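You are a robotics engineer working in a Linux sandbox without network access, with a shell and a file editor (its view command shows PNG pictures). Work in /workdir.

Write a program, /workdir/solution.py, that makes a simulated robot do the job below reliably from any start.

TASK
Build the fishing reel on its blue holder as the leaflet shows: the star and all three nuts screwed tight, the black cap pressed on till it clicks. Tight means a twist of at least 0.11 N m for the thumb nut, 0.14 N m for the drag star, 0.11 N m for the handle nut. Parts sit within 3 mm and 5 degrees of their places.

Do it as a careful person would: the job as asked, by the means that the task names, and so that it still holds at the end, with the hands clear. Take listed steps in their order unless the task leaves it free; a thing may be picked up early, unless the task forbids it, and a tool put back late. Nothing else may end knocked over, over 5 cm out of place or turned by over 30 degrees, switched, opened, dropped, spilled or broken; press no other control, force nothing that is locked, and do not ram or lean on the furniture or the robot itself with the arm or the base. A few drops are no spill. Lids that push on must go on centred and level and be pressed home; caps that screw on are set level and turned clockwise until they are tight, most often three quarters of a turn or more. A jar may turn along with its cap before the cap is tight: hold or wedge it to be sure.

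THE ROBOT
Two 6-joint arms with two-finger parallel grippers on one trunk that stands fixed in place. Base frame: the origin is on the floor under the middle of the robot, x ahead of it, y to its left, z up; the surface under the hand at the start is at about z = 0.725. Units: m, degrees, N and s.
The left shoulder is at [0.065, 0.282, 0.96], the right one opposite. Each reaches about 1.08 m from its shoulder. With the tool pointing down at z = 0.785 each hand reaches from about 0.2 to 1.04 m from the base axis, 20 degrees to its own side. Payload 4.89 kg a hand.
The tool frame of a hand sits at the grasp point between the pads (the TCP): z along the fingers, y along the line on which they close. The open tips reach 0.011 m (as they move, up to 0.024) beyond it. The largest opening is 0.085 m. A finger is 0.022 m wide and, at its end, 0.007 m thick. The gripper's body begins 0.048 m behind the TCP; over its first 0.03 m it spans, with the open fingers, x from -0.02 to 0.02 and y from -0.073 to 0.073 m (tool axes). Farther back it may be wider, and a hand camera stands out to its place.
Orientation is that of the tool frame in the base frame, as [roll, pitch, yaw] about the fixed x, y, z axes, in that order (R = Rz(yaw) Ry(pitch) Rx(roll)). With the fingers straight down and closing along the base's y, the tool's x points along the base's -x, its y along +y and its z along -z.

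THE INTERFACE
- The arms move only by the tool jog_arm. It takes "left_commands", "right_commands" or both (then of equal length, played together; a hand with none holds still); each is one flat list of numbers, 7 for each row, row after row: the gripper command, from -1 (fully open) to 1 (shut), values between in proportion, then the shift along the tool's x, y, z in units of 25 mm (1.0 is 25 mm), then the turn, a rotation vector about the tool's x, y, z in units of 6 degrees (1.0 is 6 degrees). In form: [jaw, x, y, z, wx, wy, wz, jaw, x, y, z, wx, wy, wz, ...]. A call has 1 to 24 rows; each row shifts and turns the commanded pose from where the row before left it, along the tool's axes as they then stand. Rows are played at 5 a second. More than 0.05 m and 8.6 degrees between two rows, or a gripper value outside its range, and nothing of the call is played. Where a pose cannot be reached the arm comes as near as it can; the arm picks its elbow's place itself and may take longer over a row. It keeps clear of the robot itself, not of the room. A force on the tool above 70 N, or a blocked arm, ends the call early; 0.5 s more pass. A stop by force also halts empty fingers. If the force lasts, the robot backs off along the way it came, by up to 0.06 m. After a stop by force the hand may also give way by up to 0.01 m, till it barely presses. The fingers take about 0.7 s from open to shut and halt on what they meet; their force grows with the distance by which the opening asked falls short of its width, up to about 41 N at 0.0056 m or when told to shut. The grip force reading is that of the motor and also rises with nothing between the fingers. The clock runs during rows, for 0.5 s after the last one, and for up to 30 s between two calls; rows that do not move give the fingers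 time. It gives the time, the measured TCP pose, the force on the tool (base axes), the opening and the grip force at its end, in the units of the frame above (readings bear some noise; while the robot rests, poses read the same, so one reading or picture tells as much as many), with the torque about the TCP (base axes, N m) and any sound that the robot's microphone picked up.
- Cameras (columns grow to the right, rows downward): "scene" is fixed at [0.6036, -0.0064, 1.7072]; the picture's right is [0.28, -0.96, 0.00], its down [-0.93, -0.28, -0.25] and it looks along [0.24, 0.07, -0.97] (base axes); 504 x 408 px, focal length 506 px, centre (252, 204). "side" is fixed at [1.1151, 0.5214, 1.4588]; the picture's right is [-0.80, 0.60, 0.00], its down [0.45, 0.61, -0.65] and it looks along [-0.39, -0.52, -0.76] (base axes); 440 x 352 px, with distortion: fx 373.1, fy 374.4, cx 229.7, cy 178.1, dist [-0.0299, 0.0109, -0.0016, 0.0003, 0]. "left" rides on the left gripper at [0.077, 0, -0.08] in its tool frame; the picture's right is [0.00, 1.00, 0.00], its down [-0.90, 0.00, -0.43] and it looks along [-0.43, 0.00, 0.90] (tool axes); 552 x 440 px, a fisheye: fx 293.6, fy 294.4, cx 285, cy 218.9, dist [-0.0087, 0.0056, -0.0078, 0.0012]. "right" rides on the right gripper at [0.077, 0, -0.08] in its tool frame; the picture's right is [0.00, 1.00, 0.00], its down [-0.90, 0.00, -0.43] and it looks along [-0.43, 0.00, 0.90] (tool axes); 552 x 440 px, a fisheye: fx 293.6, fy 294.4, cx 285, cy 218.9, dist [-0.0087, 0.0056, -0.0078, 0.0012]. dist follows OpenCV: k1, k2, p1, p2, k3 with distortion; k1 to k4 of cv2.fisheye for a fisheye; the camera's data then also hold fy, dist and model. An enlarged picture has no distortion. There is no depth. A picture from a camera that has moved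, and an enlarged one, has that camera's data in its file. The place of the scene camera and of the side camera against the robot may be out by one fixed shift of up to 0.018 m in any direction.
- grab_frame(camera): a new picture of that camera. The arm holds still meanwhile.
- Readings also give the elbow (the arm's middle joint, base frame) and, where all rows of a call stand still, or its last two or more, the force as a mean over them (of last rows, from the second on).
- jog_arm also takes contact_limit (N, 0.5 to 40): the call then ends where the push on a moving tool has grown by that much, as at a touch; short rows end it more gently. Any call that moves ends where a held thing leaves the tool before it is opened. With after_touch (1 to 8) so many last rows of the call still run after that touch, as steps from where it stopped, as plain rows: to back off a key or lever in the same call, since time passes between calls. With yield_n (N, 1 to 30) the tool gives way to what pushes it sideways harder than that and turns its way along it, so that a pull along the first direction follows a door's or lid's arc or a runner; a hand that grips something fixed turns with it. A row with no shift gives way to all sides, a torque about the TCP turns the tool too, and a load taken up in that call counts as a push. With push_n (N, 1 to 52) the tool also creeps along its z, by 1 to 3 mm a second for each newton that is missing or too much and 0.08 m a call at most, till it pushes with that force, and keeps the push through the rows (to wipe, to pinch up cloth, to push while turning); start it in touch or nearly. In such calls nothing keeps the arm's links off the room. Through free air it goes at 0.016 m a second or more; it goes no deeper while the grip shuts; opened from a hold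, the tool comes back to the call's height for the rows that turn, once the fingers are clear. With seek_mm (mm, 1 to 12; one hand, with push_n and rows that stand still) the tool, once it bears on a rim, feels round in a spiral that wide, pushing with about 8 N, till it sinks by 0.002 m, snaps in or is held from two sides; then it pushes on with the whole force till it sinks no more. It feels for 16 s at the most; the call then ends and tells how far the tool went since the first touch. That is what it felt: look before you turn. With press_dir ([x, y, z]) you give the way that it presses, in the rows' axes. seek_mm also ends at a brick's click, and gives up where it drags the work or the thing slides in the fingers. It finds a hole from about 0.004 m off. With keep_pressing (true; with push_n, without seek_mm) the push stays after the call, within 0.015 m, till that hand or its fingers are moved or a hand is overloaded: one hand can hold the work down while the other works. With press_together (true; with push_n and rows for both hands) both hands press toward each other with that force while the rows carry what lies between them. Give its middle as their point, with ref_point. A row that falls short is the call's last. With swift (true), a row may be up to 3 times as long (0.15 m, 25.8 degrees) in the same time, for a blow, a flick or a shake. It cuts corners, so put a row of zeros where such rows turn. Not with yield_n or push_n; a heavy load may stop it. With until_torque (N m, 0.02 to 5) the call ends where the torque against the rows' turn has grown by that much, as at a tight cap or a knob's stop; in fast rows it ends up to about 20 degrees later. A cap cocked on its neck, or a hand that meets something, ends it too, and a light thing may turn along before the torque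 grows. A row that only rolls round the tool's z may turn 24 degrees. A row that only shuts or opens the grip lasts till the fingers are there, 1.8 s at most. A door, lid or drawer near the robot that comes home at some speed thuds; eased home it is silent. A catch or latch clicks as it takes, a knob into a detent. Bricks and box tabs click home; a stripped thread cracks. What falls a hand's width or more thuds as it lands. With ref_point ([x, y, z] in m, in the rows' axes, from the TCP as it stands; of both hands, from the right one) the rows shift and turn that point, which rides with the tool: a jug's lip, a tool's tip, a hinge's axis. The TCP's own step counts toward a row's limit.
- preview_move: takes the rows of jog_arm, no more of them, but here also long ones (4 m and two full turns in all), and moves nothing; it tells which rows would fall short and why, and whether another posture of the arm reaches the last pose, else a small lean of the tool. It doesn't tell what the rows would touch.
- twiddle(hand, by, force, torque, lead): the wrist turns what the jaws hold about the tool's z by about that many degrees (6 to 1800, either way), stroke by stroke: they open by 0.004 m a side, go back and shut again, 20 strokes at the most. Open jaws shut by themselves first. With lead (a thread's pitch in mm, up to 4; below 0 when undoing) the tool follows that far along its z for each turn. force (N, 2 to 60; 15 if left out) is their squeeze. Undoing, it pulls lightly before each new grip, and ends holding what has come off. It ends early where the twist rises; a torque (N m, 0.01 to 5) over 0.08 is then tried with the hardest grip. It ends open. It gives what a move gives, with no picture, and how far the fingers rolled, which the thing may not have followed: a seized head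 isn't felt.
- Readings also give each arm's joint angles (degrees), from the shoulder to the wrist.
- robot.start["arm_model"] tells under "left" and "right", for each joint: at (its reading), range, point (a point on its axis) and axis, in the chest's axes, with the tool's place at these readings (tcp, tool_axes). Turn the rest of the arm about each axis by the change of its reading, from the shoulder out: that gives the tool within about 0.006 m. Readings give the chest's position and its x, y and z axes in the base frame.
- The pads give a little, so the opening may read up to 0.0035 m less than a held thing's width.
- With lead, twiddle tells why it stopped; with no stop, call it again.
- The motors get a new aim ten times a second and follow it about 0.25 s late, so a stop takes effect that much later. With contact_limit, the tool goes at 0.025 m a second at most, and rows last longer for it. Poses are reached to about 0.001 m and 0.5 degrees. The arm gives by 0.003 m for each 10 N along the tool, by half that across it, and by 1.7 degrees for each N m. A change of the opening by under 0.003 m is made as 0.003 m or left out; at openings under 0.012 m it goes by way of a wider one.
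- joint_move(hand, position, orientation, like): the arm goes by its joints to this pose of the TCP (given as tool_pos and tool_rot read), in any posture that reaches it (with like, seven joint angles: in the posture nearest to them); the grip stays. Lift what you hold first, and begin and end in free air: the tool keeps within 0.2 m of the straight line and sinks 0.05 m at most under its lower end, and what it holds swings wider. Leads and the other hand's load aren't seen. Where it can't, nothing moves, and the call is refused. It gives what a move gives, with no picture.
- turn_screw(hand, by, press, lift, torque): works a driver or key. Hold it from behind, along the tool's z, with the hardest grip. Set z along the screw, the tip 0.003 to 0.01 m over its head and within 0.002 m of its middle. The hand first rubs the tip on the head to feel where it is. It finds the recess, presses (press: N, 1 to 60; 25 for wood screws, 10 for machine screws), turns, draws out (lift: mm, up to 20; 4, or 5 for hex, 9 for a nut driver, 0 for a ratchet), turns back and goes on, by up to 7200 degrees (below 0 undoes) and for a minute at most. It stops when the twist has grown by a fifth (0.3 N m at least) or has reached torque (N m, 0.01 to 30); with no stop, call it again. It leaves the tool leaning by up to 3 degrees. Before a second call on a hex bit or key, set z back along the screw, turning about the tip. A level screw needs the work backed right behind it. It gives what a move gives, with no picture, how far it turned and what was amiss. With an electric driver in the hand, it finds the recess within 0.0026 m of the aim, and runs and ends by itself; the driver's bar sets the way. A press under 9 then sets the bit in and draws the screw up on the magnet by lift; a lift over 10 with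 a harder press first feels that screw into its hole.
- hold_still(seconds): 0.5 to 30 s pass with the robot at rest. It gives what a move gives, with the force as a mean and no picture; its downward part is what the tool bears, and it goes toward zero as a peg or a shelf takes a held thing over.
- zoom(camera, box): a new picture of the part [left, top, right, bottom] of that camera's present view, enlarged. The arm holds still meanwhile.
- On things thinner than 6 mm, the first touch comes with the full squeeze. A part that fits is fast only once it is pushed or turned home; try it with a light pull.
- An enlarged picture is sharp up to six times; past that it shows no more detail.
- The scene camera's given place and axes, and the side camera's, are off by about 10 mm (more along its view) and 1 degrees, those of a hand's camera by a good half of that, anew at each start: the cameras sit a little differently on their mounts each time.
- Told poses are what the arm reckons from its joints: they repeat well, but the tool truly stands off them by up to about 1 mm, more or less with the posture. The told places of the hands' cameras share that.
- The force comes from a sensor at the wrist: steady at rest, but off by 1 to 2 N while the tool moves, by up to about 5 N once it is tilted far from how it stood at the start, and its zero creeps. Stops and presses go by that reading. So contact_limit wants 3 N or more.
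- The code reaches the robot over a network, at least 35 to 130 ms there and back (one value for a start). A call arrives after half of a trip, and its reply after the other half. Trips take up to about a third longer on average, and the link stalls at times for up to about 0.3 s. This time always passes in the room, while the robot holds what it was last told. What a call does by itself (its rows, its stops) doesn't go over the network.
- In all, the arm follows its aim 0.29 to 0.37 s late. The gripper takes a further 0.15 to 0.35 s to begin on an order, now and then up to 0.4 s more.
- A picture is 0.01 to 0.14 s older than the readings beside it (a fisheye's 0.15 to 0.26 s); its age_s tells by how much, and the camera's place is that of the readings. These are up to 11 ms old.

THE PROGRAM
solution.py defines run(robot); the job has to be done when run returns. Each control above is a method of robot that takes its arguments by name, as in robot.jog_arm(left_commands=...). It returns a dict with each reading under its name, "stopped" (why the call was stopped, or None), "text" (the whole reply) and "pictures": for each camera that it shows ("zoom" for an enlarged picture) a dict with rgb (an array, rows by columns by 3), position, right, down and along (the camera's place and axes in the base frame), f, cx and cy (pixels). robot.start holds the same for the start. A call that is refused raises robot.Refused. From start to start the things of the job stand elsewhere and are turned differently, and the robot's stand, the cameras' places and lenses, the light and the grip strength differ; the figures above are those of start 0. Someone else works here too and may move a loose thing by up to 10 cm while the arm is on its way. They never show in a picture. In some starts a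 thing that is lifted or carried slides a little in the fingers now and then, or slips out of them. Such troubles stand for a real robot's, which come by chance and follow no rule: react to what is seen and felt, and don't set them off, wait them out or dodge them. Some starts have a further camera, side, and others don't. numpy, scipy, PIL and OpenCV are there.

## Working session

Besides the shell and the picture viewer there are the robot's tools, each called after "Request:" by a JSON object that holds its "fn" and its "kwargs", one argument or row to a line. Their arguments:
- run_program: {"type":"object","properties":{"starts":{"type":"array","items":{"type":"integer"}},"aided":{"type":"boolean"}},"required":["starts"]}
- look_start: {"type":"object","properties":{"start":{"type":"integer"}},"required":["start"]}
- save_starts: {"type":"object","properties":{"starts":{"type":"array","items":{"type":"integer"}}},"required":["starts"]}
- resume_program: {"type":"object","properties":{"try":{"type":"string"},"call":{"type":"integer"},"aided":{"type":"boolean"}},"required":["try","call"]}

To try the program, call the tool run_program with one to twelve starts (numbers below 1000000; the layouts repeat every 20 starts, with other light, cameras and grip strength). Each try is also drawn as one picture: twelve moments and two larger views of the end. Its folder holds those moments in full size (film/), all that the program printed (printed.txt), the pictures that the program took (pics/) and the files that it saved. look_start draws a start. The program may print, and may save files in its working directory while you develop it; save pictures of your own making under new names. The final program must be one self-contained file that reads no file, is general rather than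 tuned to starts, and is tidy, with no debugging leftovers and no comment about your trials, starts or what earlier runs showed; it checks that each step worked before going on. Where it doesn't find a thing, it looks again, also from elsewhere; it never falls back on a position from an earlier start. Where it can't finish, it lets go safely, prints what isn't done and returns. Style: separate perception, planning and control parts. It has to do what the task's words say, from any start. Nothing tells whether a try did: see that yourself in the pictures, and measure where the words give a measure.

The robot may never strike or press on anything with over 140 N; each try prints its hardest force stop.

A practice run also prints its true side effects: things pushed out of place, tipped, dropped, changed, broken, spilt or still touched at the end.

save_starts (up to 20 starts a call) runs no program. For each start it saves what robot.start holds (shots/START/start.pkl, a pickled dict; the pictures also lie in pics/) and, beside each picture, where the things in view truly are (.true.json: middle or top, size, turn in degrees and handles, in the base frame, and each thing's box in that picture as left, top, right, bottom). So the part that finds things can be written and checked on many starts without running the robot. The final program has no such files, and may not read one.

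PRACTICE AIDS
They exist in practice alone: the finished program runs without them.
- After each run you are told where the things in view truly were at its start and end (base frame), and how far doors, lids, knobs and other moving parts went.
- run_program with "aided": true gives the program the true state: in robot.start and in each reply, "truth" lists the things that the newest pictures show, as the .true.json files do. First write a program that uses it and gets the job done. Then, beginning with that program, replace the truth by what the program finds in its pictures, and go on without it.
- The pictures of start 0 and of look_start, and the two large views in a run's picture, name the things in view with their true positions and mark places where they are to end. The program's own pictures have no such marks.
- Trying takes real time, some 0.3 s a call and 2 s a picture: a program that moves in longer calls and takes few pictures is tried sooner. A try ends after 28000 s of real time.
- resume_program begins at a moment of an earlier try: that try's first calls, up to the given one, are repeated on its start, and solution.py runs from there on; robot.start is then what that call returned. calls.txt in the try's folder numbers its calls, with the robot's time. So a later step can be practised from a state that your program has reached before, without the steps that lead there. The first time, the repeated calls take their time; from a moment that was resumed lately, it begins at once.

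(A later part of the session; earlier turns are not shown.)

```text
    print(f"[{STATE['n']} t{STATE['t']:.0f} {time.time()-T0:.0f}s]",*a,flush=True); log('##',*a)
    ~~~~~^^^^^^^^^^^^^^^^^^^^^^^^^^^^^^^^^^^^^^^^^^^^^^^^^^^^^^^^^^^^^^^^^^^^^^^^^
  [Previous line repeated 982 more times]
RecursionError: maximum recursion depth exceeded

During handling of the above exception, another exception occurred:

Traceback (most recent call last):
  File "solution.py", line 2296, in run
    def run(robot): guarded(main,robot)
                    ~~~~~~~^^^^^^^^^^^^
  File "solution.py", line 2223, in guarded
    except Exception as e: print("CRASH",repr(e),traceback.format_exc()[-400:] if "time limit" not in str(e) else ""); traceback.print_exc(file=LOG)
                           ~~~~~^^^^^^^^^^^^^^^^^^^^^^^^^^^^^^^^^^^^^^^^^^^^^^^^^^^^^^^^^^^^^^^^^^^^^^^^^^^^^^^^^^^^^
  File "solution.py", line 2219, in say
    print(f"[{STATE['n']} t{STATE['t']:.0f} {time.time()-T0:.0f}s]",*a,flush=True); log('##',*a)
    ~~~~~^^^^^^^^^^^^^^^^^^^^^^^^^^^^^^^^^^^^^^^^^^^^^^^^^^^^^^^^^^^^^^^^^^^^^^^^^
  File "solution.py", line 2219, in say
    print(f"[{STATE['n']} t{STATE['t']:.0f} {time.time()-T0:.0f}s]",*a,flush=True); log('##',*a)
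    ~~~~~^^^^^^^^^^^^^^^^^^^^^^^^^^^^^^^^^^^^^^^^^^^^^^^^^^^^^^^^^^^^^^^^^^^^^^^^^
  File "solution.py", line 2219, in say
    print(f"[{STATE['n']} t{STATE['t']:.0f} {time.time()-T0:.0f}s]",*a,flush=True); log('##',*a)
    ~~~~~^^^^^^^^^^^^^^^^^^^^^^^^^^^^^^^^^^^^^^^^^^^^^^^^^^^^^^^^^^^^^^^^^^^^^^^^^
RecursionError: maximum recursion depth exceeded

start 68: the program crashed; ended at 2 s after 1 calls; force stops 0; side effects: none; picture: runs/021_start68/film.png
truly, at the start (base frame, m): braid spool middle [0.905, 0.075, 0.765], turned -90.0 degrees; drive plate middle [0.9, 0.191, 0.786], turned -90.0 degrees; pinion middle [0.813, 0.034, 0.744], turned -105.0 degrees; ratchet wheel middle [0.81, 0.13, 0.745], turned -90.0 degrees; main gear middle [0.81, 0.205, 0.747], turned -90.0 degrees; carbon washer middle [0.73, 0.22, 0.746], turned -90.0 degrees; steel washer middle [0.73, 0.096, 0.746], turned -90.0 degrees; carbon washer middle [0.73, 0.158, 0.746], turned -90.0 degrees; steel washer middle [0.73, 0.034, 0.746], turned -90.0 degrees; spacer sleeve middle [0.731, -0.152, 0.747], turned 19.0 degrees; side cover middle [0.97, -0.322, 0.755], turned -95.0 degrees; crank handle middle [0.816, -0.352, 0.751], turned 89.0 degrees; thumb nut middle [0.794, -0.14, 0.743], turned -162.0 degrees; thumb nut middle [0.762, -0.063, 0.743], turned 2.0 degrees; spool cap middle [0.9, -0.209, 0.744], turned 157.0 degrees; drag star middle [0.81, -0.255, 0.746], turned -90.0 degrees
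truly, at the end (base frame, m): braid spool middle [0.905, 0.075, 0.765], turned -90.0 degrees; drive plate middle [0.9, 0.191, 0.786], turned -90.0 degrees; pinion middle [0.813, 0.034, 0.744], turned -105.0 degrees; ratchet wheel middle [0.81, 0.13, 0.745], turned -90.0 degrees; main gear middle [0.81, 0.205, 0.747], turned -90.0 degrees; carbon washer middle [0.73, 0.22, 0.746], turned -90.0 degrees; steel washer middle [0.73, 0.096, 0.746], turned -90.0 degrees; carbon washer middle [0.73, 0.158, 0.746], turned -90.0 degrees; steel washer middle [0.73, 0.034, 0.746], turned -90.0 degrees; spacer sleeve middle [0.731, -0.152, 0.747], turned 19.0 degrees; side cover middle [0.97, -0.322, 0.755], turned -95.0 degrees; crank handle middle [0.816, -0.352, 0.751], turned 89.0 degrees; thumb nut middle [0.794, -0.14, 0.743], turned -162.0 degrees; thumb nut middle [0.762, -0.063, 0.743], turned 2.0 degrees; spool cap middle [0.9, -0.209, 0.744], turned 157.0 degrees; drag star middle [0.81, -0.255, 0.746], turned -90.0 degrees
^^^^^^^^^^^^^^^^^^^^^^^^^^^^^^^^^^^^^^^^^^^^^^^^^^^^^^^^^^^^^^^^^^^^^^^^^^^^^^^^^^^^^^^^^^^^^^^^^^^^^^^^^^^^^^
  File "solution.py", line 2180, in log
    def log(*a): print(*a,file=LOG,flush=True)
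                 ~~~~~^^^^^^^^^^^^^^^^^^^^^^^^
  File "solution.py", line 2219, in say
    print(f"[{STATE['n']} t{STATE['t']:.0f} {time.time()-T0:.0f}s]",*a,flush=True); log('##',*a)
    ~~~~~^^^^^^^^^^^^^^^^^^^^^^^^^^^^^^^^^^^^^^^^^^^^^^^^^^^^^^^^^^^^^^^^^^^^^^^^^
  File "solution.py", line 2219, in say
    print(f"[{STATE['n']} t{STATE['t']:.0f} {time.time()-T0:.0f}s]",*a,flush=True); log('##',*a)
    ~~~~~^^^^^^^^^^^^^^^^^^^^^^^^^^^^^^^^^^^^^^^^^^^^^^^^^^^^^^^^^^^^^^^^^^^^^^^^^
  File "solution.py", line 2219, in say
    print(f"[{STATE['n']} t{STATE['t']:.0f} {time.time()-T0:.0f}s]",*a,flush=True); log('##',*a)
    ~~~~~^^^^^^^^^^^^^^^^^^^^^^^^^^^^^^^^^^^^^^^^^^^^^^^^^^^^^^^^^^^^^^^^^^^^^^^^^
  [Previous line repeated 982 more times]
RecursionError: maximum recursion depth exceeded

During handling of the above exception, another exception occurred:

Traceback (most recent call last):
  File "solution.py", line 2296, in run
    def run(robot): guarded(main,robot)
                    ~~~~~~~^^^^^^^^^^^^
  File "solution.py", line 2223, in guarded
    except Exception as e: print("CRASH",repr(e),traceback.format_exc()[-400:] if "time limit" not in str(e) else ""); traceback.print_exc(file=LOG)
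                           ~~~~~^^^^^^^^^^^^^^^^^^^^^^^^^^^^^^^^^^^^^^^^^^^^^^^^^^^^^^^^^^^^^^^^^^^^^^^^^^^^^^^^^^^^^
  File "solution.py", line 2219, in say
    print(f"[{STATE['n']} t{STATE['t']:.0f} {time.time()-T0:.0f}s]",*a,flush=True); log('##',*a)
    ~~~~~^^^^^^^^^^^^^^^^^^^^^^^^^^^^^^^^^^^^^^^^^^^^^^^^^^^^^^^^^^^^^^^^^^^^^^^^^
  File "solution.py", line 2219, in say
    print(f"[{STATE['n']} t{STATE['t']:.0f} {time.time()-T0:.0f}s]",*a,flush=True); log('##',*a)
    ~~~~~^^^^^^^^^^^^^^^^^^^^^^^^^^^^^^^^^^^^^^^^^^^^^^^^^^^^^^^^^^^^^^^^^^^^^^^^^
  File "solution.py", line 2219, in say
    print(f"[{STATE['n']} t{STATE['t']:.0f} {time.time()-T0:.0f}s]",*a,flush=True); log('##',*a)
    ~~~~~^^^^^^^^^^^^^^^^^^^^^^^^^^^^^^^^^^^^^^^^^^^^^^^^^^^^^^^^^^^^^^^^^^^^^^^^^
RecursionError: maximum recursion depth exceeded

start 70: the program crashed; ended at 3 s after 1 calls; force stops 0; side effects: none; picture: runs/021_start70/film.png
truly, at the start (base frame, m): braid spool middle [0.81, 0.102, 0.765], turned -5.0 degrees; drive plate middle [0.85, 0.241, 0.786], turned -90.0 degrees; pinion middle [0.74, -0.081, 0.744], turned -64.0 degrees; ratchet wheel middle [0.76, 0.18, 0.745], turned -90.0 degrees; main gear middle [0.76, 0.255, 0.747], turned -90.0 degrees; carbon washer middle [0.68, 0.27, 0.746], turned -90.0 degrees; steel washer middle [0.68, 0.146, 0.746], turned -90.0 degrees; carbon washer middle [0.68, 0.208, 0.746], turned -90.0 degrees; steel washer middle [0.68, 0.084, 0.746], turned -90.0 degrees; spacer sleeve middle [0.72, 0.087, 0.747], turned -69.0 degrees; side cover middle [0.878, -0.134, 0.757], turned -82.0 degrees; crank handle middle [0.881, -0.297, 0.751], turned 135.0 degrees; thumb nut middle [0.863, -0.004, 0.743], turned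 -81.0 degrees; thumb nut middle [0.735, 0.14, 0.743], turned 12.0 degrees; spool cap middle [0.76, -0.125, 0.744], turned -90.0 degrees; drag star middle [0.76, -0.205, 0.746], turned -90.0 degrees
truly, at the end (base frame, m): braid spool middle [0.81, 0.102, 0.765], turned -5.0 degrees; drive plate middle [0.85, 0.241, 0.786], turned -90.0 degrees; pinion middle [0.74, -0.081, 0.744], turned -64.0 degrees; ratchet wheel middle [0.76, 0.18, 0.745], turned -90.0 degrees; main gear middle [0.76, 0.255, 0.747], turned -90.0 degrees; carbon washer middle [0.68, 0.27, 0.746], turned -90.0 degrees; steel washer middle [0.68, 0.146, 0.746], turned -90.0 degrees; carbon washer middle [0.68, 0.208, 0.746], turned -90.0 degrees; steel washer middle [0.68, 0.084, 0.746], turned -90.0 degrees; spacer sleeve middle [0.72, 0.087, 0.747], turned -69.0 degrees; side cover middle [0.878, -0.134, 0.757], turned -82.0 degrees; crank handle middle [0.881, -0.297, 0.751], turned 135.0 degrees; thumb nut middle [0.863, -0.004, 0.743], turned -81.0 degrees; thumb nut middle [0.735, 0.14, 0.743], turned 12.0 degrees; spool cap middle [0.76, -0.125, 0.744], turned -90.0 degrees; drag star middle [0.76, -0.205, 0.746], turned -90.0 degrees
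^^^^^^^^^^^^^^^^^^^^^^^^^^^^^^^^^^^^^^^^^^^^^^^^^^^^^^^^^^^^^^^^^^^^^^^^^^^^^^^^^^^^^^^^^^^^^^^^^^^^^^^^^^^^^^
  File "solution.py", line 2180, in log
    def log(*a): print(*a,file=LOG,flush=True)
                 ~~~~~^^^^^^^^^^^^^^^^^^^^^^^^
  File "solution.py", line 2219, in say
    print(f"[{STATE['n']} t{STATE['t']:.0f} {time.time()-T0:.0f}s]",*a,flush=True); log('##',*a)
    ~~~~~^^^^^^^^^^^^^^^^^^^^^^^^^^^^^^^^^^^^^^^^^^^^^^^^^^^^^^^^^^^^^^^^^^^^^^^^^
  File "solution.py", line 2219, in say
    print(f"[{STATE['n']} t{STATE['t']:.0f} {time.time()-T0:.0f}s]",*a,flush=True); log('##',*a)
    ~~~~~^^^^^^^^^^^^^^^^^^^^^^^^^^^^^^^^^^^^^^^^^^^^^^^^^^^^^^^^^^^^^^^^^^^^^^^^^
  File "solution.py", line 2219, in say
    print(f"[{STATE['n']} t{STATE['t']:.0f} {time.time()-T0:.0f}s]",*a,flush=True); log('##',*a)
    ~~~~~^^^^^^^^^^^^^^^^^^^^^^^^^^^^^^^^^^^^^^^^^^^^^^^^^^^^^^^^^^^^^^^^^^^^^^^^^
  [Previous line repeated 982 more times]
RecursionError: maximum recursion depth exceeded

During handling of the above exception, another exception occurred:

Traceback (most recent call last):
  File "solution.py", line 2296, in run
    def run(robot): guarded(main,robot)
                    ~~~~~~~^^^^^^^^^^^^
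  File "solution.py", line 2223, in guarded
    except Exception as e: print("CRASH",repr(e),traceback.format_exc()[-400:] if "time limit" not in str(e) else ""); traceback.print_exc(file=LOG)
                           ~~~~~^^^^^^^^^^^^^^^^^^^^^^^^^^^^^^^^^^^^^^^^^^^^^^^^^^^^^^^^^^^^^^^^^^^^^^^^^^^^^^^^^^^^^
  File "solution.py", line 2219, in say
    print(f"[{STATE['n']} t{STATE['t']:.0f} {time.time()-T0:.0f}s]",*a,flush=True); log('##',*a)
    ~~~~~^^^^^^^^^^^^^^^^^^^^^^^^^^^^^^^^^^^^^^^^^^^^^^^^^^^^^^^^^^^^^^^^^^^^^^^^^
  File "solution.py", line 2219, in say
    print(f"[{STATE['n']} t{STATE['t']:.0f} {time.time()-T0:.0f}s]",*a,flush=True); log('##',*a)
    ~~~~~^^^^^^^^^^^^^^^^^^^^^^^^^^^^^^^^^^^^^^^^^^^^^^^^^^^^^^^^^^^^^^^^^^^^^^^^^
  File "solution.py", line 2219, in say
    print(f"[{STATE['n']} t{STATE['t']:.0f} {time.time()-T0:.0f}s]",*a,flush=True); log('##',*a)
    ~~~~~^^^^^^^^^^^^^^^^^^^^^^^^^^^^^^^^^^^^^^^^^^^^^^^^^^^^^^^^^^^^^^^^^^^^^^^^^
RecursionError: maximum recursion depth exceeded

start 72: the program crashed; ended at 3 s after 1 calls; force stops 0; side effects: none; picture: runs/021_start72/film.png
truly, at the start (base frame, m): braid spool middle [0.855, 0.125, 0.765], turned -90.0 degrees; drive plate middle [0.85, 0.241, 0.786], turned -90.0 degrees; pinion middle [0.867, 0.039, 0.744], turned -162.0 degrees; ratchet wheel middle [0.76, 0.18, 0.745], turned -90.0 degrees; main gear middle [0.76, 0.255, 0.747], turned -90.0 degrees; carbon washer middle [0.68, 0.27, 0.746], turned -90.0 degrees; steel washer middle [0.68, 0.146, 0.746], turned -90.0 degrees; carbon washer middle [0.68, 0.208, 0.746], turned -90.0 degrees; steel washer middle [0.68, 0.084, 0.746], turned -90.0 degrees; spacer sleeve middle [0.701, -0.075, 0.747],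 turned 69.0 degrees; side cover middle [0.738, -0.306, 0.757], turned 124.0 degrees; crank handle middle [0.853, -0.186, 0.751], turned -106.0 degrees; thumb nut middle [0.663, -0.012, 0.743], turned -147.0 degrees; thumb nut middle [0.871, -0.013, 0.743], turned -116.0 degrees; spool cap middle [0.796, -0.145, 0.744], turned -173.0 degrees; drag star middle [0.76, -0.205, 0.746], turned -90.0 degrees
truly, at the end (base frame, m): braid spool middle [0.855, 0.125, 0.765], turned -90.0 degrees; drive plate middle [0.85, 0.241, 0.786], turned -90.0 degrees; pinion middle [0.867, 0.039, 0.744], turned -162.0 degrees; ratchet wheel middle [0.76, 0.18, 0.745], turned -90.0 degrees; main gear middle [0.76, 0.255, 0.747], turned -90.0 degrees; carbon washer middle [0.68, 0.27, 0.746], turned -90.0 degrees; steel washer middle [0.68, 0.146, 0.746], turned -90.0 degrees; carbon washer middle [0.68, 0.208, 0.746], turned -90.0 degrees; steel washer middle [0.68, 0.084, 0.746], turned -90.0 degrees; spacer sleeve middle [0.701, -0.075, 0.747], turned 69.0 degrees; side cover middle [0.738, -0.306, 0.757], turned 124.0 degrees; crank handle middle [0.853, -0.186, 0.751], turned -106.0 degrees; thumb nut middle [0.663, -0.012, 0.743], turned -147.0 degrees; thumb nut middle [0.871, -0.013, 0.743], turned -116.0 degrees; spool cap middle [0.796, -0.145, 0.744], turned -173.0 degrees; drag star middle [0.76, -0.205, 0.746], turned -90.0 degrees
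^^^^^^^^^^^^^^^^^^^^^^^^^^^^^^^^^^^^^^^^^^^^^^^^^^^^^^^^^^^^^^^^^^^^^^^^^^^^^^^^^^^^^^^^^^^^^^^^^^^^^^^^^^^^^^
  File "solution.py", line 2180, in log
    def log(*a): print(*a,file=LOG,flush=True)
                 ~~~~~^^^^^^^^^^^^^^^^^^^^^^^^
  File "solution.py", line 2219, in say
    print(f"[{STATE['n']} t{STATE['t']:.0f} {time.time()-T0:.0f}s]",*a,flush=True); log('##',*a)
    ~~~~~^^^^^^^^^^^^^^^^^^^^^^^^^^^^^^^^^^^^^^^^^^^^^^^^^^^^^^^^^^^^^^^^^^^^^^^^^
  File "solution.py", line 2219, in say
    print(f"[{STATE['n']} t{STATE['t']:.0f} {time.time()-T0:.0f}s]",*a,flush=True); log('##',*a)
    ~~~~~^^^^^^^^^^^^^^^^^^^^^^^^^^^^^^^^^^^^^^^^^^^^^^^^^^^^^^^^^^^^^^^^^^^^^^^^^
  File "solution.py", line 2219, in say
    print(f"[{STATE['n']} t{STATE['t']:.0f} {time.time()-T0:.0f}s]",*a,flush=True); log('##',*a)
    ~~~~~^^^^^^^^^^^^^^^^^^^^^^^^^^^^^^^^^^^^^^^^^^^^^^^^^^^^^^^^^^^^^^^^^^^^^^^^^
  [Previous line repeated 982 more times]
RecursionError: maximum recursion depth exceeded

During handling of the above exception, another exception occurred:

Traceback (most recent call last):
  File "solution.py", line 2296, in run
    def run(robot): guarded(main,robot)
                    ~~~~~~~^^^^^^^^^^^^
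  File "solution.py", line 2223, in guarded
    except Exception as e: print("CRASH",repr(e),traceback.format_exc()[-400:] if "time limit" not in str(e) else ""); traceback.print_exc(file=LOG)
                           ~~~~~^^^^^^^^^^^^^^^^^^^^^^^^^^^^^^^^^^^^^^^^^^^^^^^^^^^^^^^^^^^^^^^^^^^^^^^^^^^^^^^^^^^^^
  File "solution.py", line 2219, in say
    print(f"[{STATE['n']} t{STATE['t']:.0f} {time.time()-T0:.0f}s]",*a,flush=True); log('##',*a)
    ~~~~~^^^^^^^^^^^^^^^^^^^^^^^^^^^^^^^^^^^^^^^^^^^^^^^^^^^^^^^^^^^^^^^^^^^^^^^^^
  File "solution.py", line 2219, in say
    print(f"[{STATE['n']} t{STATE['t']:.0f} {time.time()-T0:.0f}s]",*a,flush=True); log('##',*a)
    ~~~~~^^^^^^^^^^^^^^^^^^^^^^^^^^^^^^^^^^^^^^^^^^^^^^^^^^^^^^^^^^^^^^^^^^^^^^^^^
  File "solution.py", line 2219, in say
    print(f"[{STATE['n']} t{STATE['t']:.0f} {time.time()-T0:.0f}s]",*a,flush=True); log('##',*a)
    ~~~~~^^^^^^^^^^^^^^^^^^^^^^^^^^^^^^^^^^^^^^^^^^^^^^^^^^^^^^^^^^^^^^^^^^^^^^^^^
RecursionError: maximum recursion depth exceeded

start 73: the program crashed; ended at 3 s after 1 calls; force stops 0; side effects: none; picture: runs/021_start73/film.png
truly, at the start (base frame, m): braid spool middle [0.835, 0.073, 0.765], turned -124.0 degrees; drive plate middle [0.85, 0.192, 0.786], turned -90.0 degrees; pinion middle [0.884, -0.133, 0.744], turned -21.0 degrees; ratchet wheel middle [0.76, 0.13, 0.745], turned -90.0 degrees; main gear middle [0.76, 0.205, 0.747], turned -90.0 degrees; carbon washer middle [0.68, 0.22, 0.746], turned -90.0 degrees; steel washer middle [0.68, 0.096, 0.746], turned -90.0 degrees; carbon washer middle [0.68, 0.158, 0.746], turned -90.0 degrees; steel washer middle [0.68, 0.034, 0.746], turned -90.0 degrees; spacer sleeve middle [0.687, -0.165, 0.747],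 turned -124.0 degrees; side cover middle [0.752, -0.358, 0.757], turned -11.0 degrees; crank handle middle [0.905, -0.347, 0.751], turned -160.0 degrees; thumb nut middle [0.713, -0.007, 0.743], turned 93.0 degrees; thumb nut middle [0.687, -0.097, 0.743], turned -107.0 degrees; spool cap middle [0.818, -0.178, 0.744], turned 146.0 degrees; drag star middle [0.76, -0.255, 0.746], turned -90.0 degrees
truly, at the end (base frame, m): braid spool middle [0.835, 0.073, 0.765], turned -124.0 degrees; drive plate middle [0.85, 0.192, 0.786], turned -90.0 degrees; pinion middle [0.884, -0.133, 0.744], turned -21.0 degrees; ratchet wheel middle [0.76, 0.13, 0.745], turned -90.0 degrees; main gear middle [0.76, 0.205, 0.747], turned -90.0 degrees; carbon washer middle [0.68, 0.22, 0.746], turned -90.0 degrees; steel washer middle [0.68, 0.096, 0.746], turned -90.0 degrees; carbon washer middle [0.68, 0.158, 0.746], turned -90.0 degrees; steel washer middle [0.68, 0.034, 0.746], turned -90.0 degrees; spacer sleeve middle [0.687, -0.165, 0.747], turned -124.0 degrees; side cover middle [0.752, -0.358, 0.757], turned -11.0 degrees; crank handle middle [0.905, -0.347, 0.751], turned -160.0 degrees; thumb nut middle [0.713, -0.007, 0.743], turned 93.0 degrees; thumb nut middle [0.687, -0.097, 0.743], turned -107.0 degrees; spool cap middle [0.818, -0.178, 0.744], turned 146.0 degrees; drag star middle [0.76, -0.255, 0.746], turned -90.0 degrees
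^^^^^^^^^^^^^^^^^^^^^^^^^^^^^^^^^^^^^^^^^^^^^^^^^^^^^^^^^^^^^^^^^^^^^^^^^^^^^^^^^^^^^^^^^^^^^^^^^^^^^^^^^^^^^^
  File "solution.py", line 2180, in log
    def log(*a): print(*a,file=LOG,flush=True)
                 ~~~~~^^^^^^^^^^^^^^^^^^^^^^^^
  File "solution.py", line 2219, in say
    print(f"[{STATE['n']} t{STATE['t']:.0f} {time.time()-T0:.0f}s]",*a,flush=True); log('##',*a)
    ~~~~~^^^^^^^^^^^^^^^^^^^^^^^^^^^^^^^^^^^^^^^^^^^^^^^^^^^^^^^^^^^^^^^^^^^^^^^^^
  File "solution.py", line 2219, in say
    print(f"[{STATE['n']} t{STATE['t']:.0f} {time.time()-T0:.0f}s]",*a,flush=True); log('##',*a)
    ~~~~~^^^^^^^^^^^^^^^^^^^^^^^^^^^^^^^^^^^^^^^^^^^^^^^^^^^^^^^^^^^^^^^^^^^^^^^^^
  File "solution.py", line 2219, in say
    print(f"[{STATE['n']} t{STATE['t']:.0f} {time.time()-T0:.0f}s]",*a,flush=True); log('##',*a)
    ~~~~~^^^^^^^^^^^^^^^^^^^^^^^^^^^^^^^^^^^^^^^^^^^^^^^^^^^^^^^^^^^^^^^^^^^^^^^^^
  [Previous line repeated 982 more times]
RecursionError: maximum recursion depth exceeded

During handling of the above exception, another exception occurred:

Traceback (most recent call last):
  File "solution.py", line 2296, in run
    def run(robot): guarded(main,robot)
                    ~~~~~~~^^^^^^^^^^^^
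  File "solution.py", line 2223, in guarded
    except Exception as e: print("CRASH",repr(e),traceback.format_exc()[-400:] if "time limit" not in str(e) else ""); traceback.print_exc(file=LOG)
                           ~~~~~^^^^^^^^^^^^^^^^^^^^^^^^^^^^^^^^^^^^^^^^^^^^^^^^^^^^^^^^^^^^^^^^^^^^^^^^^^^^^^^^^^^^^
  File "solution.py", line 2219, in say
    print(f"[{STATE['n']} t{STATE['t']:.0f} {time.time()-T0:.0f}s]",*a,flush=True); log('##',*a)
    ~~~~~^^^^^^^^^^^^^^^^^^^^^^^^^^^^^^^^^^^^^^^^^^^^^^^^^^^^^^^^^^^^^^^^^^^^^^^^^
  File "solution.py", line 2219, in say
    print(f"[{STATE['n']} t{STATE['t']:.0f} {time.time()-T0:.0f}s]",*a,flush=True); log('##',*a)
    ~~~~~^^^^^^^^^^^^^^^^^^^^^^^^^^^^^^^^^^^^^^^^^^^^^^^^^^^^^^^^^^^^^^^^^^^^^^^^^
  File "solution.py", line 2219, in say
    print(f"[{STATE['n']} t{STATE['t']:.0f} {time.time()-T0:.0f}s]",*a,flush=True); log('##',*a)
    ~~~~~^^^^^^^^^^^^^^^^^^^^^^^^^^^^^^^^^^^^^^^^^^^^^^^^^^^^^^^^^^^^^^^^^^^^^^^^^
RecursionError: maximum recursion depth exceeded

start 74: the program crashed; ended at 3 s after 1 calls; force stops 0; side effects: none; picture: runs/021_start74/film.png
truly, at the start (base frame, m): braid spool middle [0.955, 0.175, 0.765], turned -90.0 degrees; drive plate middle [0.95, 0.291, 0.786], turned -90.0 degrees; pinion middle [0.891, 0.163, 0.744], turned 44.0 degrees; ratchet wheel middle [0.86, 0.23, 0.745], turned -90.0 degrees; main gear middle [0.86, 0.305, 0.747], turned -90.0 degrees; carbon washer middle [0.78, 0.32, 0.746], turned -90.0 degrees; steel washer middle [0.78, 0.196, 0.746], turned -90.0 degrees; carbon washer middle [0.78, 0.258, 0.746], turned -90.0 degrees; steel washer middle [0.78, 0.134, 0.746], turned -90.0 degrees; spacer sleeve middle [0.803, 0.045, 0.747], turned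 137.0 degrees; side cover middle [0.948, -0.081, 0.757], turned -90.0 degrees; crank handle middle [1.003, -0.225, 0.751], turned -169.0 degrees; thumb nut middle [0.839, 0.132, 0.743], turned 179.0 degrees; thumb nut middle [0.81, -0.044, 0.743], turned -63.0 degrees; spool cap middle [0.838, -0.209, 0.744], turned 126.0 degrees; drag star middle [0.86, -0.155, 0.746], turned -90.0 degrees
truly, at the end (base frame, m): braid spool middle [0.955, 0.175, 0.765], turned -90.0 degrees; drive plate middle [0.95, 0.291, 0.786], turned -90.0 degrees; pinion middle [0.891, 0.163, 0.744], turned 44.0 degrees; ratchet wheel middle [0.86, 0.23, 0.745], turned -90.0 degrees; main gear middle [0.86, 0.305, 0.747], turned -90.0 degrees; carbon washer middle [0.78, 0.32, 0.746], turned -90.0 degrees; steel washer middle [0.78, 0.196, 0.746], turned -90.0 degrees; carbon washer middle [0.78, 0.258, 0.746], turned -90.0 degrees; steel washer middle [0.78, 0.134, 0.746], turned -90.0 degrees; spacer sleeve middle [0.803, 0.045, 0.747], turned 137.0 degrees; side cover middle [0.948, -0.081, 0.757], turned -90.0 degrees; crank handle middle [1.003, -0.225, 0.751], turned -169.0 degrees; thumb nut middle [0.839, 0.132, 0.743], turned 179.0 degrees; thumb nut middle [0.81, -0.044, 0.743], turned -63.0 degrees; spool cap middle [0.838, -0.209, 0.744], turned 126.0 degrees; drag star middle [0.86, -0.155, 0.746], turned -90.0 degrees
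^^^^^^^^^^^^^^^^^^^^^^^^^^^^^^^^^^^^^^^^^^^^^^^^^^^^^^^^^^^^^^^^^^^^^^^^^^^^^^^^^^^^^^^^^^^^^^^^^^^^^^^^^^^^^^
  File "solution.py", line 2180, in log
    def log(*a): print(*a,file=LOG,flush=True)
                 ~~~~~^^^^^^^^^^^^^^^^^^^^^^^^
  File "solution.py", line 2219, in say
    print(f"[{STATE['n']} t{STATE['t']:.0f} {time.time()-T0:.0f}s]",*a,flush=True); log('##',*a)
    ~~~~~^^^^^^^^^^^^^^^^^^^^^^^^^^^^^^^^^^^^^^^^^^^^^^^^^^^^^^^^^^^^^^^^^^^^^^^^^
  File "solution.py", line 2219, in say
    print(f"[{STATE['n']} t{STATE['t']:.0f} {time.time()-T0:.0f}s]",*a,flush=True); log('##',*a)
    ~~~~~^^^^^^^^^^^^^^^^^^^^^^^^^^^^^^^^^^^^^^^^^^^^^^^^^^^^^^^^^^^^^^^^^^^^^^^^^
  File "solution.py", line 2219, in say
    print(f"[{STATE['n']} t{STATE['t']:.0f} {time.time()-T0:.0f}s]",*a,flush=True); log('##',*a)
    ~~~~~^^^^^^^^^^^^^^^^^^^^^^^^^^^^^^^^^^^^^^^^^^^^^^^^^^^^^^^^^^^^^^^^^^^^^^^^^
  [Previous line repeated 982 more times]
RecursionError: maximum recursion depth exceeded

During handling of the above exception, another exception occurred:

Traceback (most recent call last):
  File "solution.py", line 2296, in run
    def run(robot): guarded(main,robot)
                    ~~~~~~~^^^^^^^^^^^^
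  File "solution.py", line 2223, in guarded
    except Exception as e: print("CRASH",repr(e),traceback.format_exc()[-400:] if "time limit" not in str(e) else ""); traceback.print_exc(file=LOG)
                           ~~~~~^^^^^^^^^^^^^^^^^^^^^^^^^^^^^^^^^^^^^^^^^^^^^^^^^^^^^^^^^^^^^^^^^^^^^^^^^^^^^^^^^^^^^
  File "solution.py", line 2219, in say
    print(f"[{STATE['n']} t{STATE['t']:.0f} {time.time()-T0:.0f}s]",*a,flush=True); log('##',*a)
    ~~~~~^^^^^^^^^^^^^^^^^^^^^^^^^^^^^^^^^^^^^^^^^^^^^^^^^^^^^^^^^^^^^^^^^^^^^^^^^
  File "solution.py", line 2219, in say
    print(f"[{STATE['n']} t{STATE['t']:.0f} {time.time()-T0:.0f}s]",*a,flush=True); log('##',*a)
    ~~~~~^^^^^^^^^^^^^^^^^^^^^^^^^^^^^^^^^^^^^^^^^^^^^^^^^^^^^^^^^^^^^^^^^^^^^^^^^
  File "solution.py", line 2219, in say
    print(f"[{STATE['n']} t{STATE['t']:.0f} {time.time()-T0:.0f}s]",*a,flush=True); log('##',*a)
    ~~~~~^^^^^^^^^^^^^^^^^^^^^^^^^^^^^^^^^^^^^^^^^^^^^^^^^^^^^^^^^^^^^^^^^^^^^^^^^
RecursionError: maximum recursion depth exceeded

start 75: the program crashed; ended at 3 s after 1 calls; force stops 0; side effects: none; picture: runs/021_start75/film.png
truly, at the start (base frame, m): braid spool middle [0.905, 0.025, 0.765], turned -90.0 degrees; drive plate middle [0.9, 0.142, 0.786], turned -90.0 degrees; pinion middle [0.913, -0.072, 0.744], turned 120.0 degrees; ratchet wheel middle [0.81, 0.08, 0.745], turned -90.0 degrees; main gear middle [0.81, 0.155, 0.747], turned -90.0 degrees; carbon washer middle [0.73, 0.17, 0.746], turned -90.0 degrees; steel washer middle [0.73, 0.046, 0.746], turned -90.0 degrees; carbon washer middle [0.73, 0.108, 0.746], turned -90.0 degrees; steel washer middle [0.73, -0.016, 0.746], turned -90.0 degrees; spacer sleeve middle [0.756, -0.098, 0.747],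 turned 148.0 degrees; side cover middle [0.898, -0.231, 0.757], turned -90.0 degrees; crank handle middle [0.799, -0.379, 0.751], turned 28.0 degrees; thumb nut middle [0.831, -0.176, 0.743], turned 62.0 degrees; thumb nut middle [0.76, -0.055, 0.743], turned -122.0 degrees; spool cap middle [0.866, -0.307, 0.744], turned 34.0 degrees; drag star middle [0.81, -0.305, 0.746], turned -90.0 degrees
truly, at the end (base frame, m): braid spool middle [0.905, 0.025, 0.765], turned -90.0 degrees; drive plate middle [0.9, 0.142, 0.786], turned -90.0 degrees; pinion middle [0.913, -0.072, 0.744], turned 120.0 degrees; ratchet wheel middle [0.81, 0.08, 0.745], turned -90.0 degrees; main gear middle [0.81, 0.155, 0.747], turned -90.0 degrees; carbon washer middle [0.73, 0.17, 0.746], turned -90.0 degrees; steel washer middle [0.73, 0.046, 0.746], turned -90.0 degrees; carbon washer middle [0.73, 0.108, 0.746], turned -90.0 degrees; steel washer middle [0.73, -0.016, 0.746], turned -90.0 degrees; spacer sleeve middle [0.756, -0.098, 0.747], turned 148.0 degrees; side cover middle [0.898, -0.231, 0.757], turned -90.0 degrees; crank handle middle [0.799, -0.379, 0.751], turned 28.0 degrees; thumb nut middle [0.831, -0.176, 0.743], turned 62.0 degrees; thumb nut middle [0.76, -0.055, 0.743], turned -122.0 degrees; spool cap middle [0.866, -0.307, 0.744], turned 34.0 degrees; drag star middle [0.81, -0.305, 0.746], turned -90.0 degrees
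^^^^^^^^^^^^^^^^^^^^^^^^^^^^^^^^^^^^^^^^^^^^^^^^^^^^^^^^^^^^^^^^^^^^^^^^^^^^^^^^^^^^^^^^^^^^^^^^^^^^^^^^^^^^^^
  File "solution.py", line 2180, in log
    def log(*a): print(*a,file=LOG,flush=True)
                 ~~~~~^^^^^^^^^^^^^^^^^^^^^^^^
  File "solution.py", line 2219, in say
    print(f"[{STATE['n']} t{STATE['t']:.0f} {time.time()-T0:.0f}s]",*a,flush=True); log('##',*a)
    ~~~~~^^^^^^^^^^^^^^^^^^^^^^^^^^^^^^^^^^^^^^^^^^^^^^^^^^^^^^^^^^^^^^^^^^^^^^^^^
  File "solution.py", line 2219, in say
    print(f"[{STATE['n']} t{STATE['t']:.0f} {time.time()-T0:.0f}s]",*a,flush=True); log('##',*a)
    ~~~~~^^^^^^^^^^^^^^^^^^^^^^^^^^^^^^^^^^^^^^^^^^^^^^^^^^^^^^^^^^^^^^^^^^^^^^^^^
  File "solution.py", line 2219, in say
    print(f"[{STATE['n']} t{STATE['t']:.0f} {time.time()-T0:.0f}s]",*a,flush=True); log('##',*a)
    ~~~~~^^^^^^^^^^^^^^^^^^^^^^^^^^^^^^^^^^^^^^^^^^^^^^^^^^^^^^^^^^^^^^^^^^^^^^^^^
  [Previous line repeated 982 more times]
RecursionError: maximum recursion depth exceeded

During handling of the above exception, another exception occurred:

Traceback (most recent call last):
  File "solution.py", line 2296, in run
    def run(robot): guarded(main,robot)
                    ~~~~~~~^^^^^^^^^^^^
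  File "solution.py", line 2223, in guarded
    except Exception as e: print("CRASH",repr(e),traceback.format_exc()[-400:] if "time limit" not in str(e) else ""); traceback.print_exc(file=LOG)
                           ~~~~~^^^^^^^^^^^^^^^^^^^^^^^^^^^^^^^^^^^^^^^^^^^^^^^^^^^^^^^^^^^^^^^^^^^^^^^^^^^^^^^^^^^^^
  File "solution.py", line 2219, in say
    print(f"[{STATE['n']} t{STATE['t']:.0f} {time.time()-T0:.0f}s]",*a,flush=True); log('##',*a)
    ~~~~~^^^^^^^^^^^^^^^^^^^^^^^^^^^^^^^^^^^^^^^^^^^^^^^^^^^^^^^^^^^^^^^^^^^^^^^^^
  File "solution.py", line 2219, in say
    print(f"[{STATE['n']} t{STATE['t']:.0f} {time.time()-T0:.0f}s]",*a,flush=True); log('##',*a)
    ~~~~~^^^^^^^^^^^^^^^^^^^^^^^^^^^^^^^^^^^^^^^^^^^^^^^^^^^^^^^^^^^^^^^^^^^^^^^^^
  File "solution.py", line 2219, in say
    print(f"[{STATE['n']} t{STATE['t']:.0f} {time.time()-T0:.0f}s]",*a,flush=True); log('##',*a)
    ~~~~~^^^^^^^^^^^^^^^^^^^^^^^^^^^^^^^^^^^^^^^^^^^^^^^^^^^^^^^^^^^^^^^^^^^^^^^^^
RecursionError: maximum recursion depth exceeded

start 76: the program crashed; ended at 3 s after 1 calls; force stops 0; side effects: none; picture: runs/021_start76/film.png
truly, at the start (base frame, m): braid spool middle [0.931, 0.05, 0.765], turned -4.0 degrees; drive plate middle [0.95, 0.191, 0.786], turned -90.0 degrees; pinion middle [0.806, -0.005, 0.744], turned 7.0 degrees; ratchet wheel middle [0.86, 0.13, 0.745], turned -90.0 degrees; main gear middle [0.86, 0.205, 0.747], turned -90.0 degrees; carbon washer middle [0.78, 0.22, 0.746], turned -90.0 degrees; steel washer middle [0.78, 0.096, 0.746], turned -90.0 degrees; carbon washer middle [0.78, 0.158, 0.746], turned -90.0 degrees; steel washer middle [0.78, 0.034, 0.746], turned -90.0 degrees; spacer sleeve middle [0.85, -0.134, 0.747], turned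 -34.0 degrees; side cover middle [0.973, -0.188, 0.757], turned -58.0 degrees; crank handle middle [0.95, -0.33, 0.751], turned -112.0 degrees; thumb nut middle [0.806, -0.078, 0.743], turned 154.0 degrees; thumb nut middle [0.855, 0.062, 0.743], turned 38.0 degrees; spool cap middle [0.866, -0.341, 0.744], turned 37.0 degrees; drag star middle [0.86, -0.255, 0.746], turned -90.0 degrees
truly, at the end (base frame, m): braid spool middle [0.931, 0.05, 0.765], turned -4.0 degrees; drive plate middle [0.95, 0.191, 0.786], turned -90.0 degrees; pinion middle [0.806, -0.005, 0.744], turned 7.0 degrees; ratchet wheel middle [0.86, 0.13, 0.745], turned -90.0 degrees; main gear middle [0.86, 0.205, 0.747], turned -90.0 degrees; carbon washer middle [0.78, 0.22, 0.746], turned -90.0 degrees; steel washer middle [0.78, 0.096, 0.746], turned -90.0 degrees; carbon washer middle [0.78, 0.158, 0.746], turned -90.0 degrees; steel washer middle [0.78, 0.034, 0.746], turned -90.0 degrees; spacer sleeve middle [0.85, -0.134, 0.747], turned -34.0 degrees; side cover middle [0.973, -0.188, 0.757], turned -58.0 degrees; crank handle middle [0.95, -0.33, 0.751], turned -112.0 degrees; thumb nut middle [0.806, -0.078, 0.743], turned 154.0 degrees; thumb nut middle [0.855, 0.062, 0.743], turned 38.0 degrees; spool cap middle [0.866, -0.341, 0.744], turned 37.0 degrees; drag star middle [0.86, -0.255, 0.746], turned -90.0 degrees
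^^^^^^^^^^^^^^^^^^^^^^^^^^^^^^^^^^^^^^^^^^^^^^^^^^^^^^^^^^^^^^^^^^^^^^^^^^^^^^^^^^^^^^^^^^^^^^^^^^^^^^^^^^^^^^
  File "solution.py", line 2180, in log
    def log(*a): print(*a,file=LOG,flush=True)
                 ~~~~~^^^^^^^^^^^^^^^^^^^^^^^^
  File "solution.py", line 2219, in say
    print(f"[{STATE['n']} t{STATE['t']:.0f} {time.time()-T0:.0f}s]",*a,flush=True); log('##',*a)
    ~~~~~^^^^^^^^^^^^^^^^^^^^^^^^^^^^^^^^^^^^^^^^^^^^^^^^^^^^^^^^^^^^^^^^^^^^^^^^^
  File "solution.py", line 2219, in say
    print(f"[{STATE['n']} t{STATE['t']:.0f} {time.time()-T0:.0f}s]",*a,flush=True); log('##',*a)
    ~~~~~^^^^^^^^^^^^^^^^^^^^^^^^^^^^^^^^^^^^^^^^^^^^^^^^^^^^^^^^^^^^^^^^^^^^^^^^^
  File "solution.py", line 2219, in say
    print(f"[{STATE['n']} t{STATE['t']:.0f} {time.time()-T0:.0f}s]",*a,flush=True); log('##',*a)
    ~~~~~^^^^^^^^^^^^^^^^^^^^^^^^^^^^^^^^^^^^^^^^^^^^^^^^^^^^^^^^^^^^^^^^^^^^^^^^^
  [Previous line repeated 982 more times]
RecursionError: maximum recursion depth exceeded

During handling of the above exception, another exception occurred:

Traceback (most recent call last):
  File "solution.py", line 2296, in run
    def run(robot): guarded(main,robot)
                    ~~~~~~~^^^^^^^^^^^^
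  File "solution.py", line 2223, in guarded
    except Exception as e: print("CRASH",repr(e),traceback.format_exc()[-400:] if "time limit" not in str(e) else ""); traceback.print_exc(file=LOG)
                           ~~~~~^^^^^^^^^^^^^^^^^^^^^^^^^^^^^^^^^^^^^^^^^^^^^^^^^^^^^^^^^^^^^^^^^^^^^^^^^^^^^^^^^^^^^
  File "solution.py", line 2219, in say
    print(f"[{STATE['n']} t{STATE['t']:.0f} {time.time()-T0:.0f}s]",*a,flush=True); log('##',*a)
    ~~~~~^^^^^^^^^^^^^^^^^^^^^^^^^^^^^^^^^^^^^^^^^^^^^^^^^^^^^^^^^^^^^^^^^^^^^^^^^
  File "solution.py", line 2219, in say
    print(f"[{STATE['n']} t{STATE['t']:.0f} {time.time()-T0:.0f}s]",*a,flush=True); log('##',*a)
    ~~~~~^^^^^^^^^^^^^^^^^^^^^^^^^^^^^^^^^^^^^^^^^^^^^^^^^^^^^^^^^^^^^^^^^^^^^^^^^
  File "solution.py", line 2219, in say
    print(f"[{STATE['n']} t{STATE['t']:.0f} {time.time()-T0:.0f}s]",*a,flush=True); log('##',*a)
    ~~~~~^^^^^^^^^^^^^^^^^^^^^^^^^^^^^^^^^^^^^^^^^^^^^^^^^^^^^^^^^^^^^^^^^^^^^^^^^
RecursionError: maximum recursion depth exceeded
```

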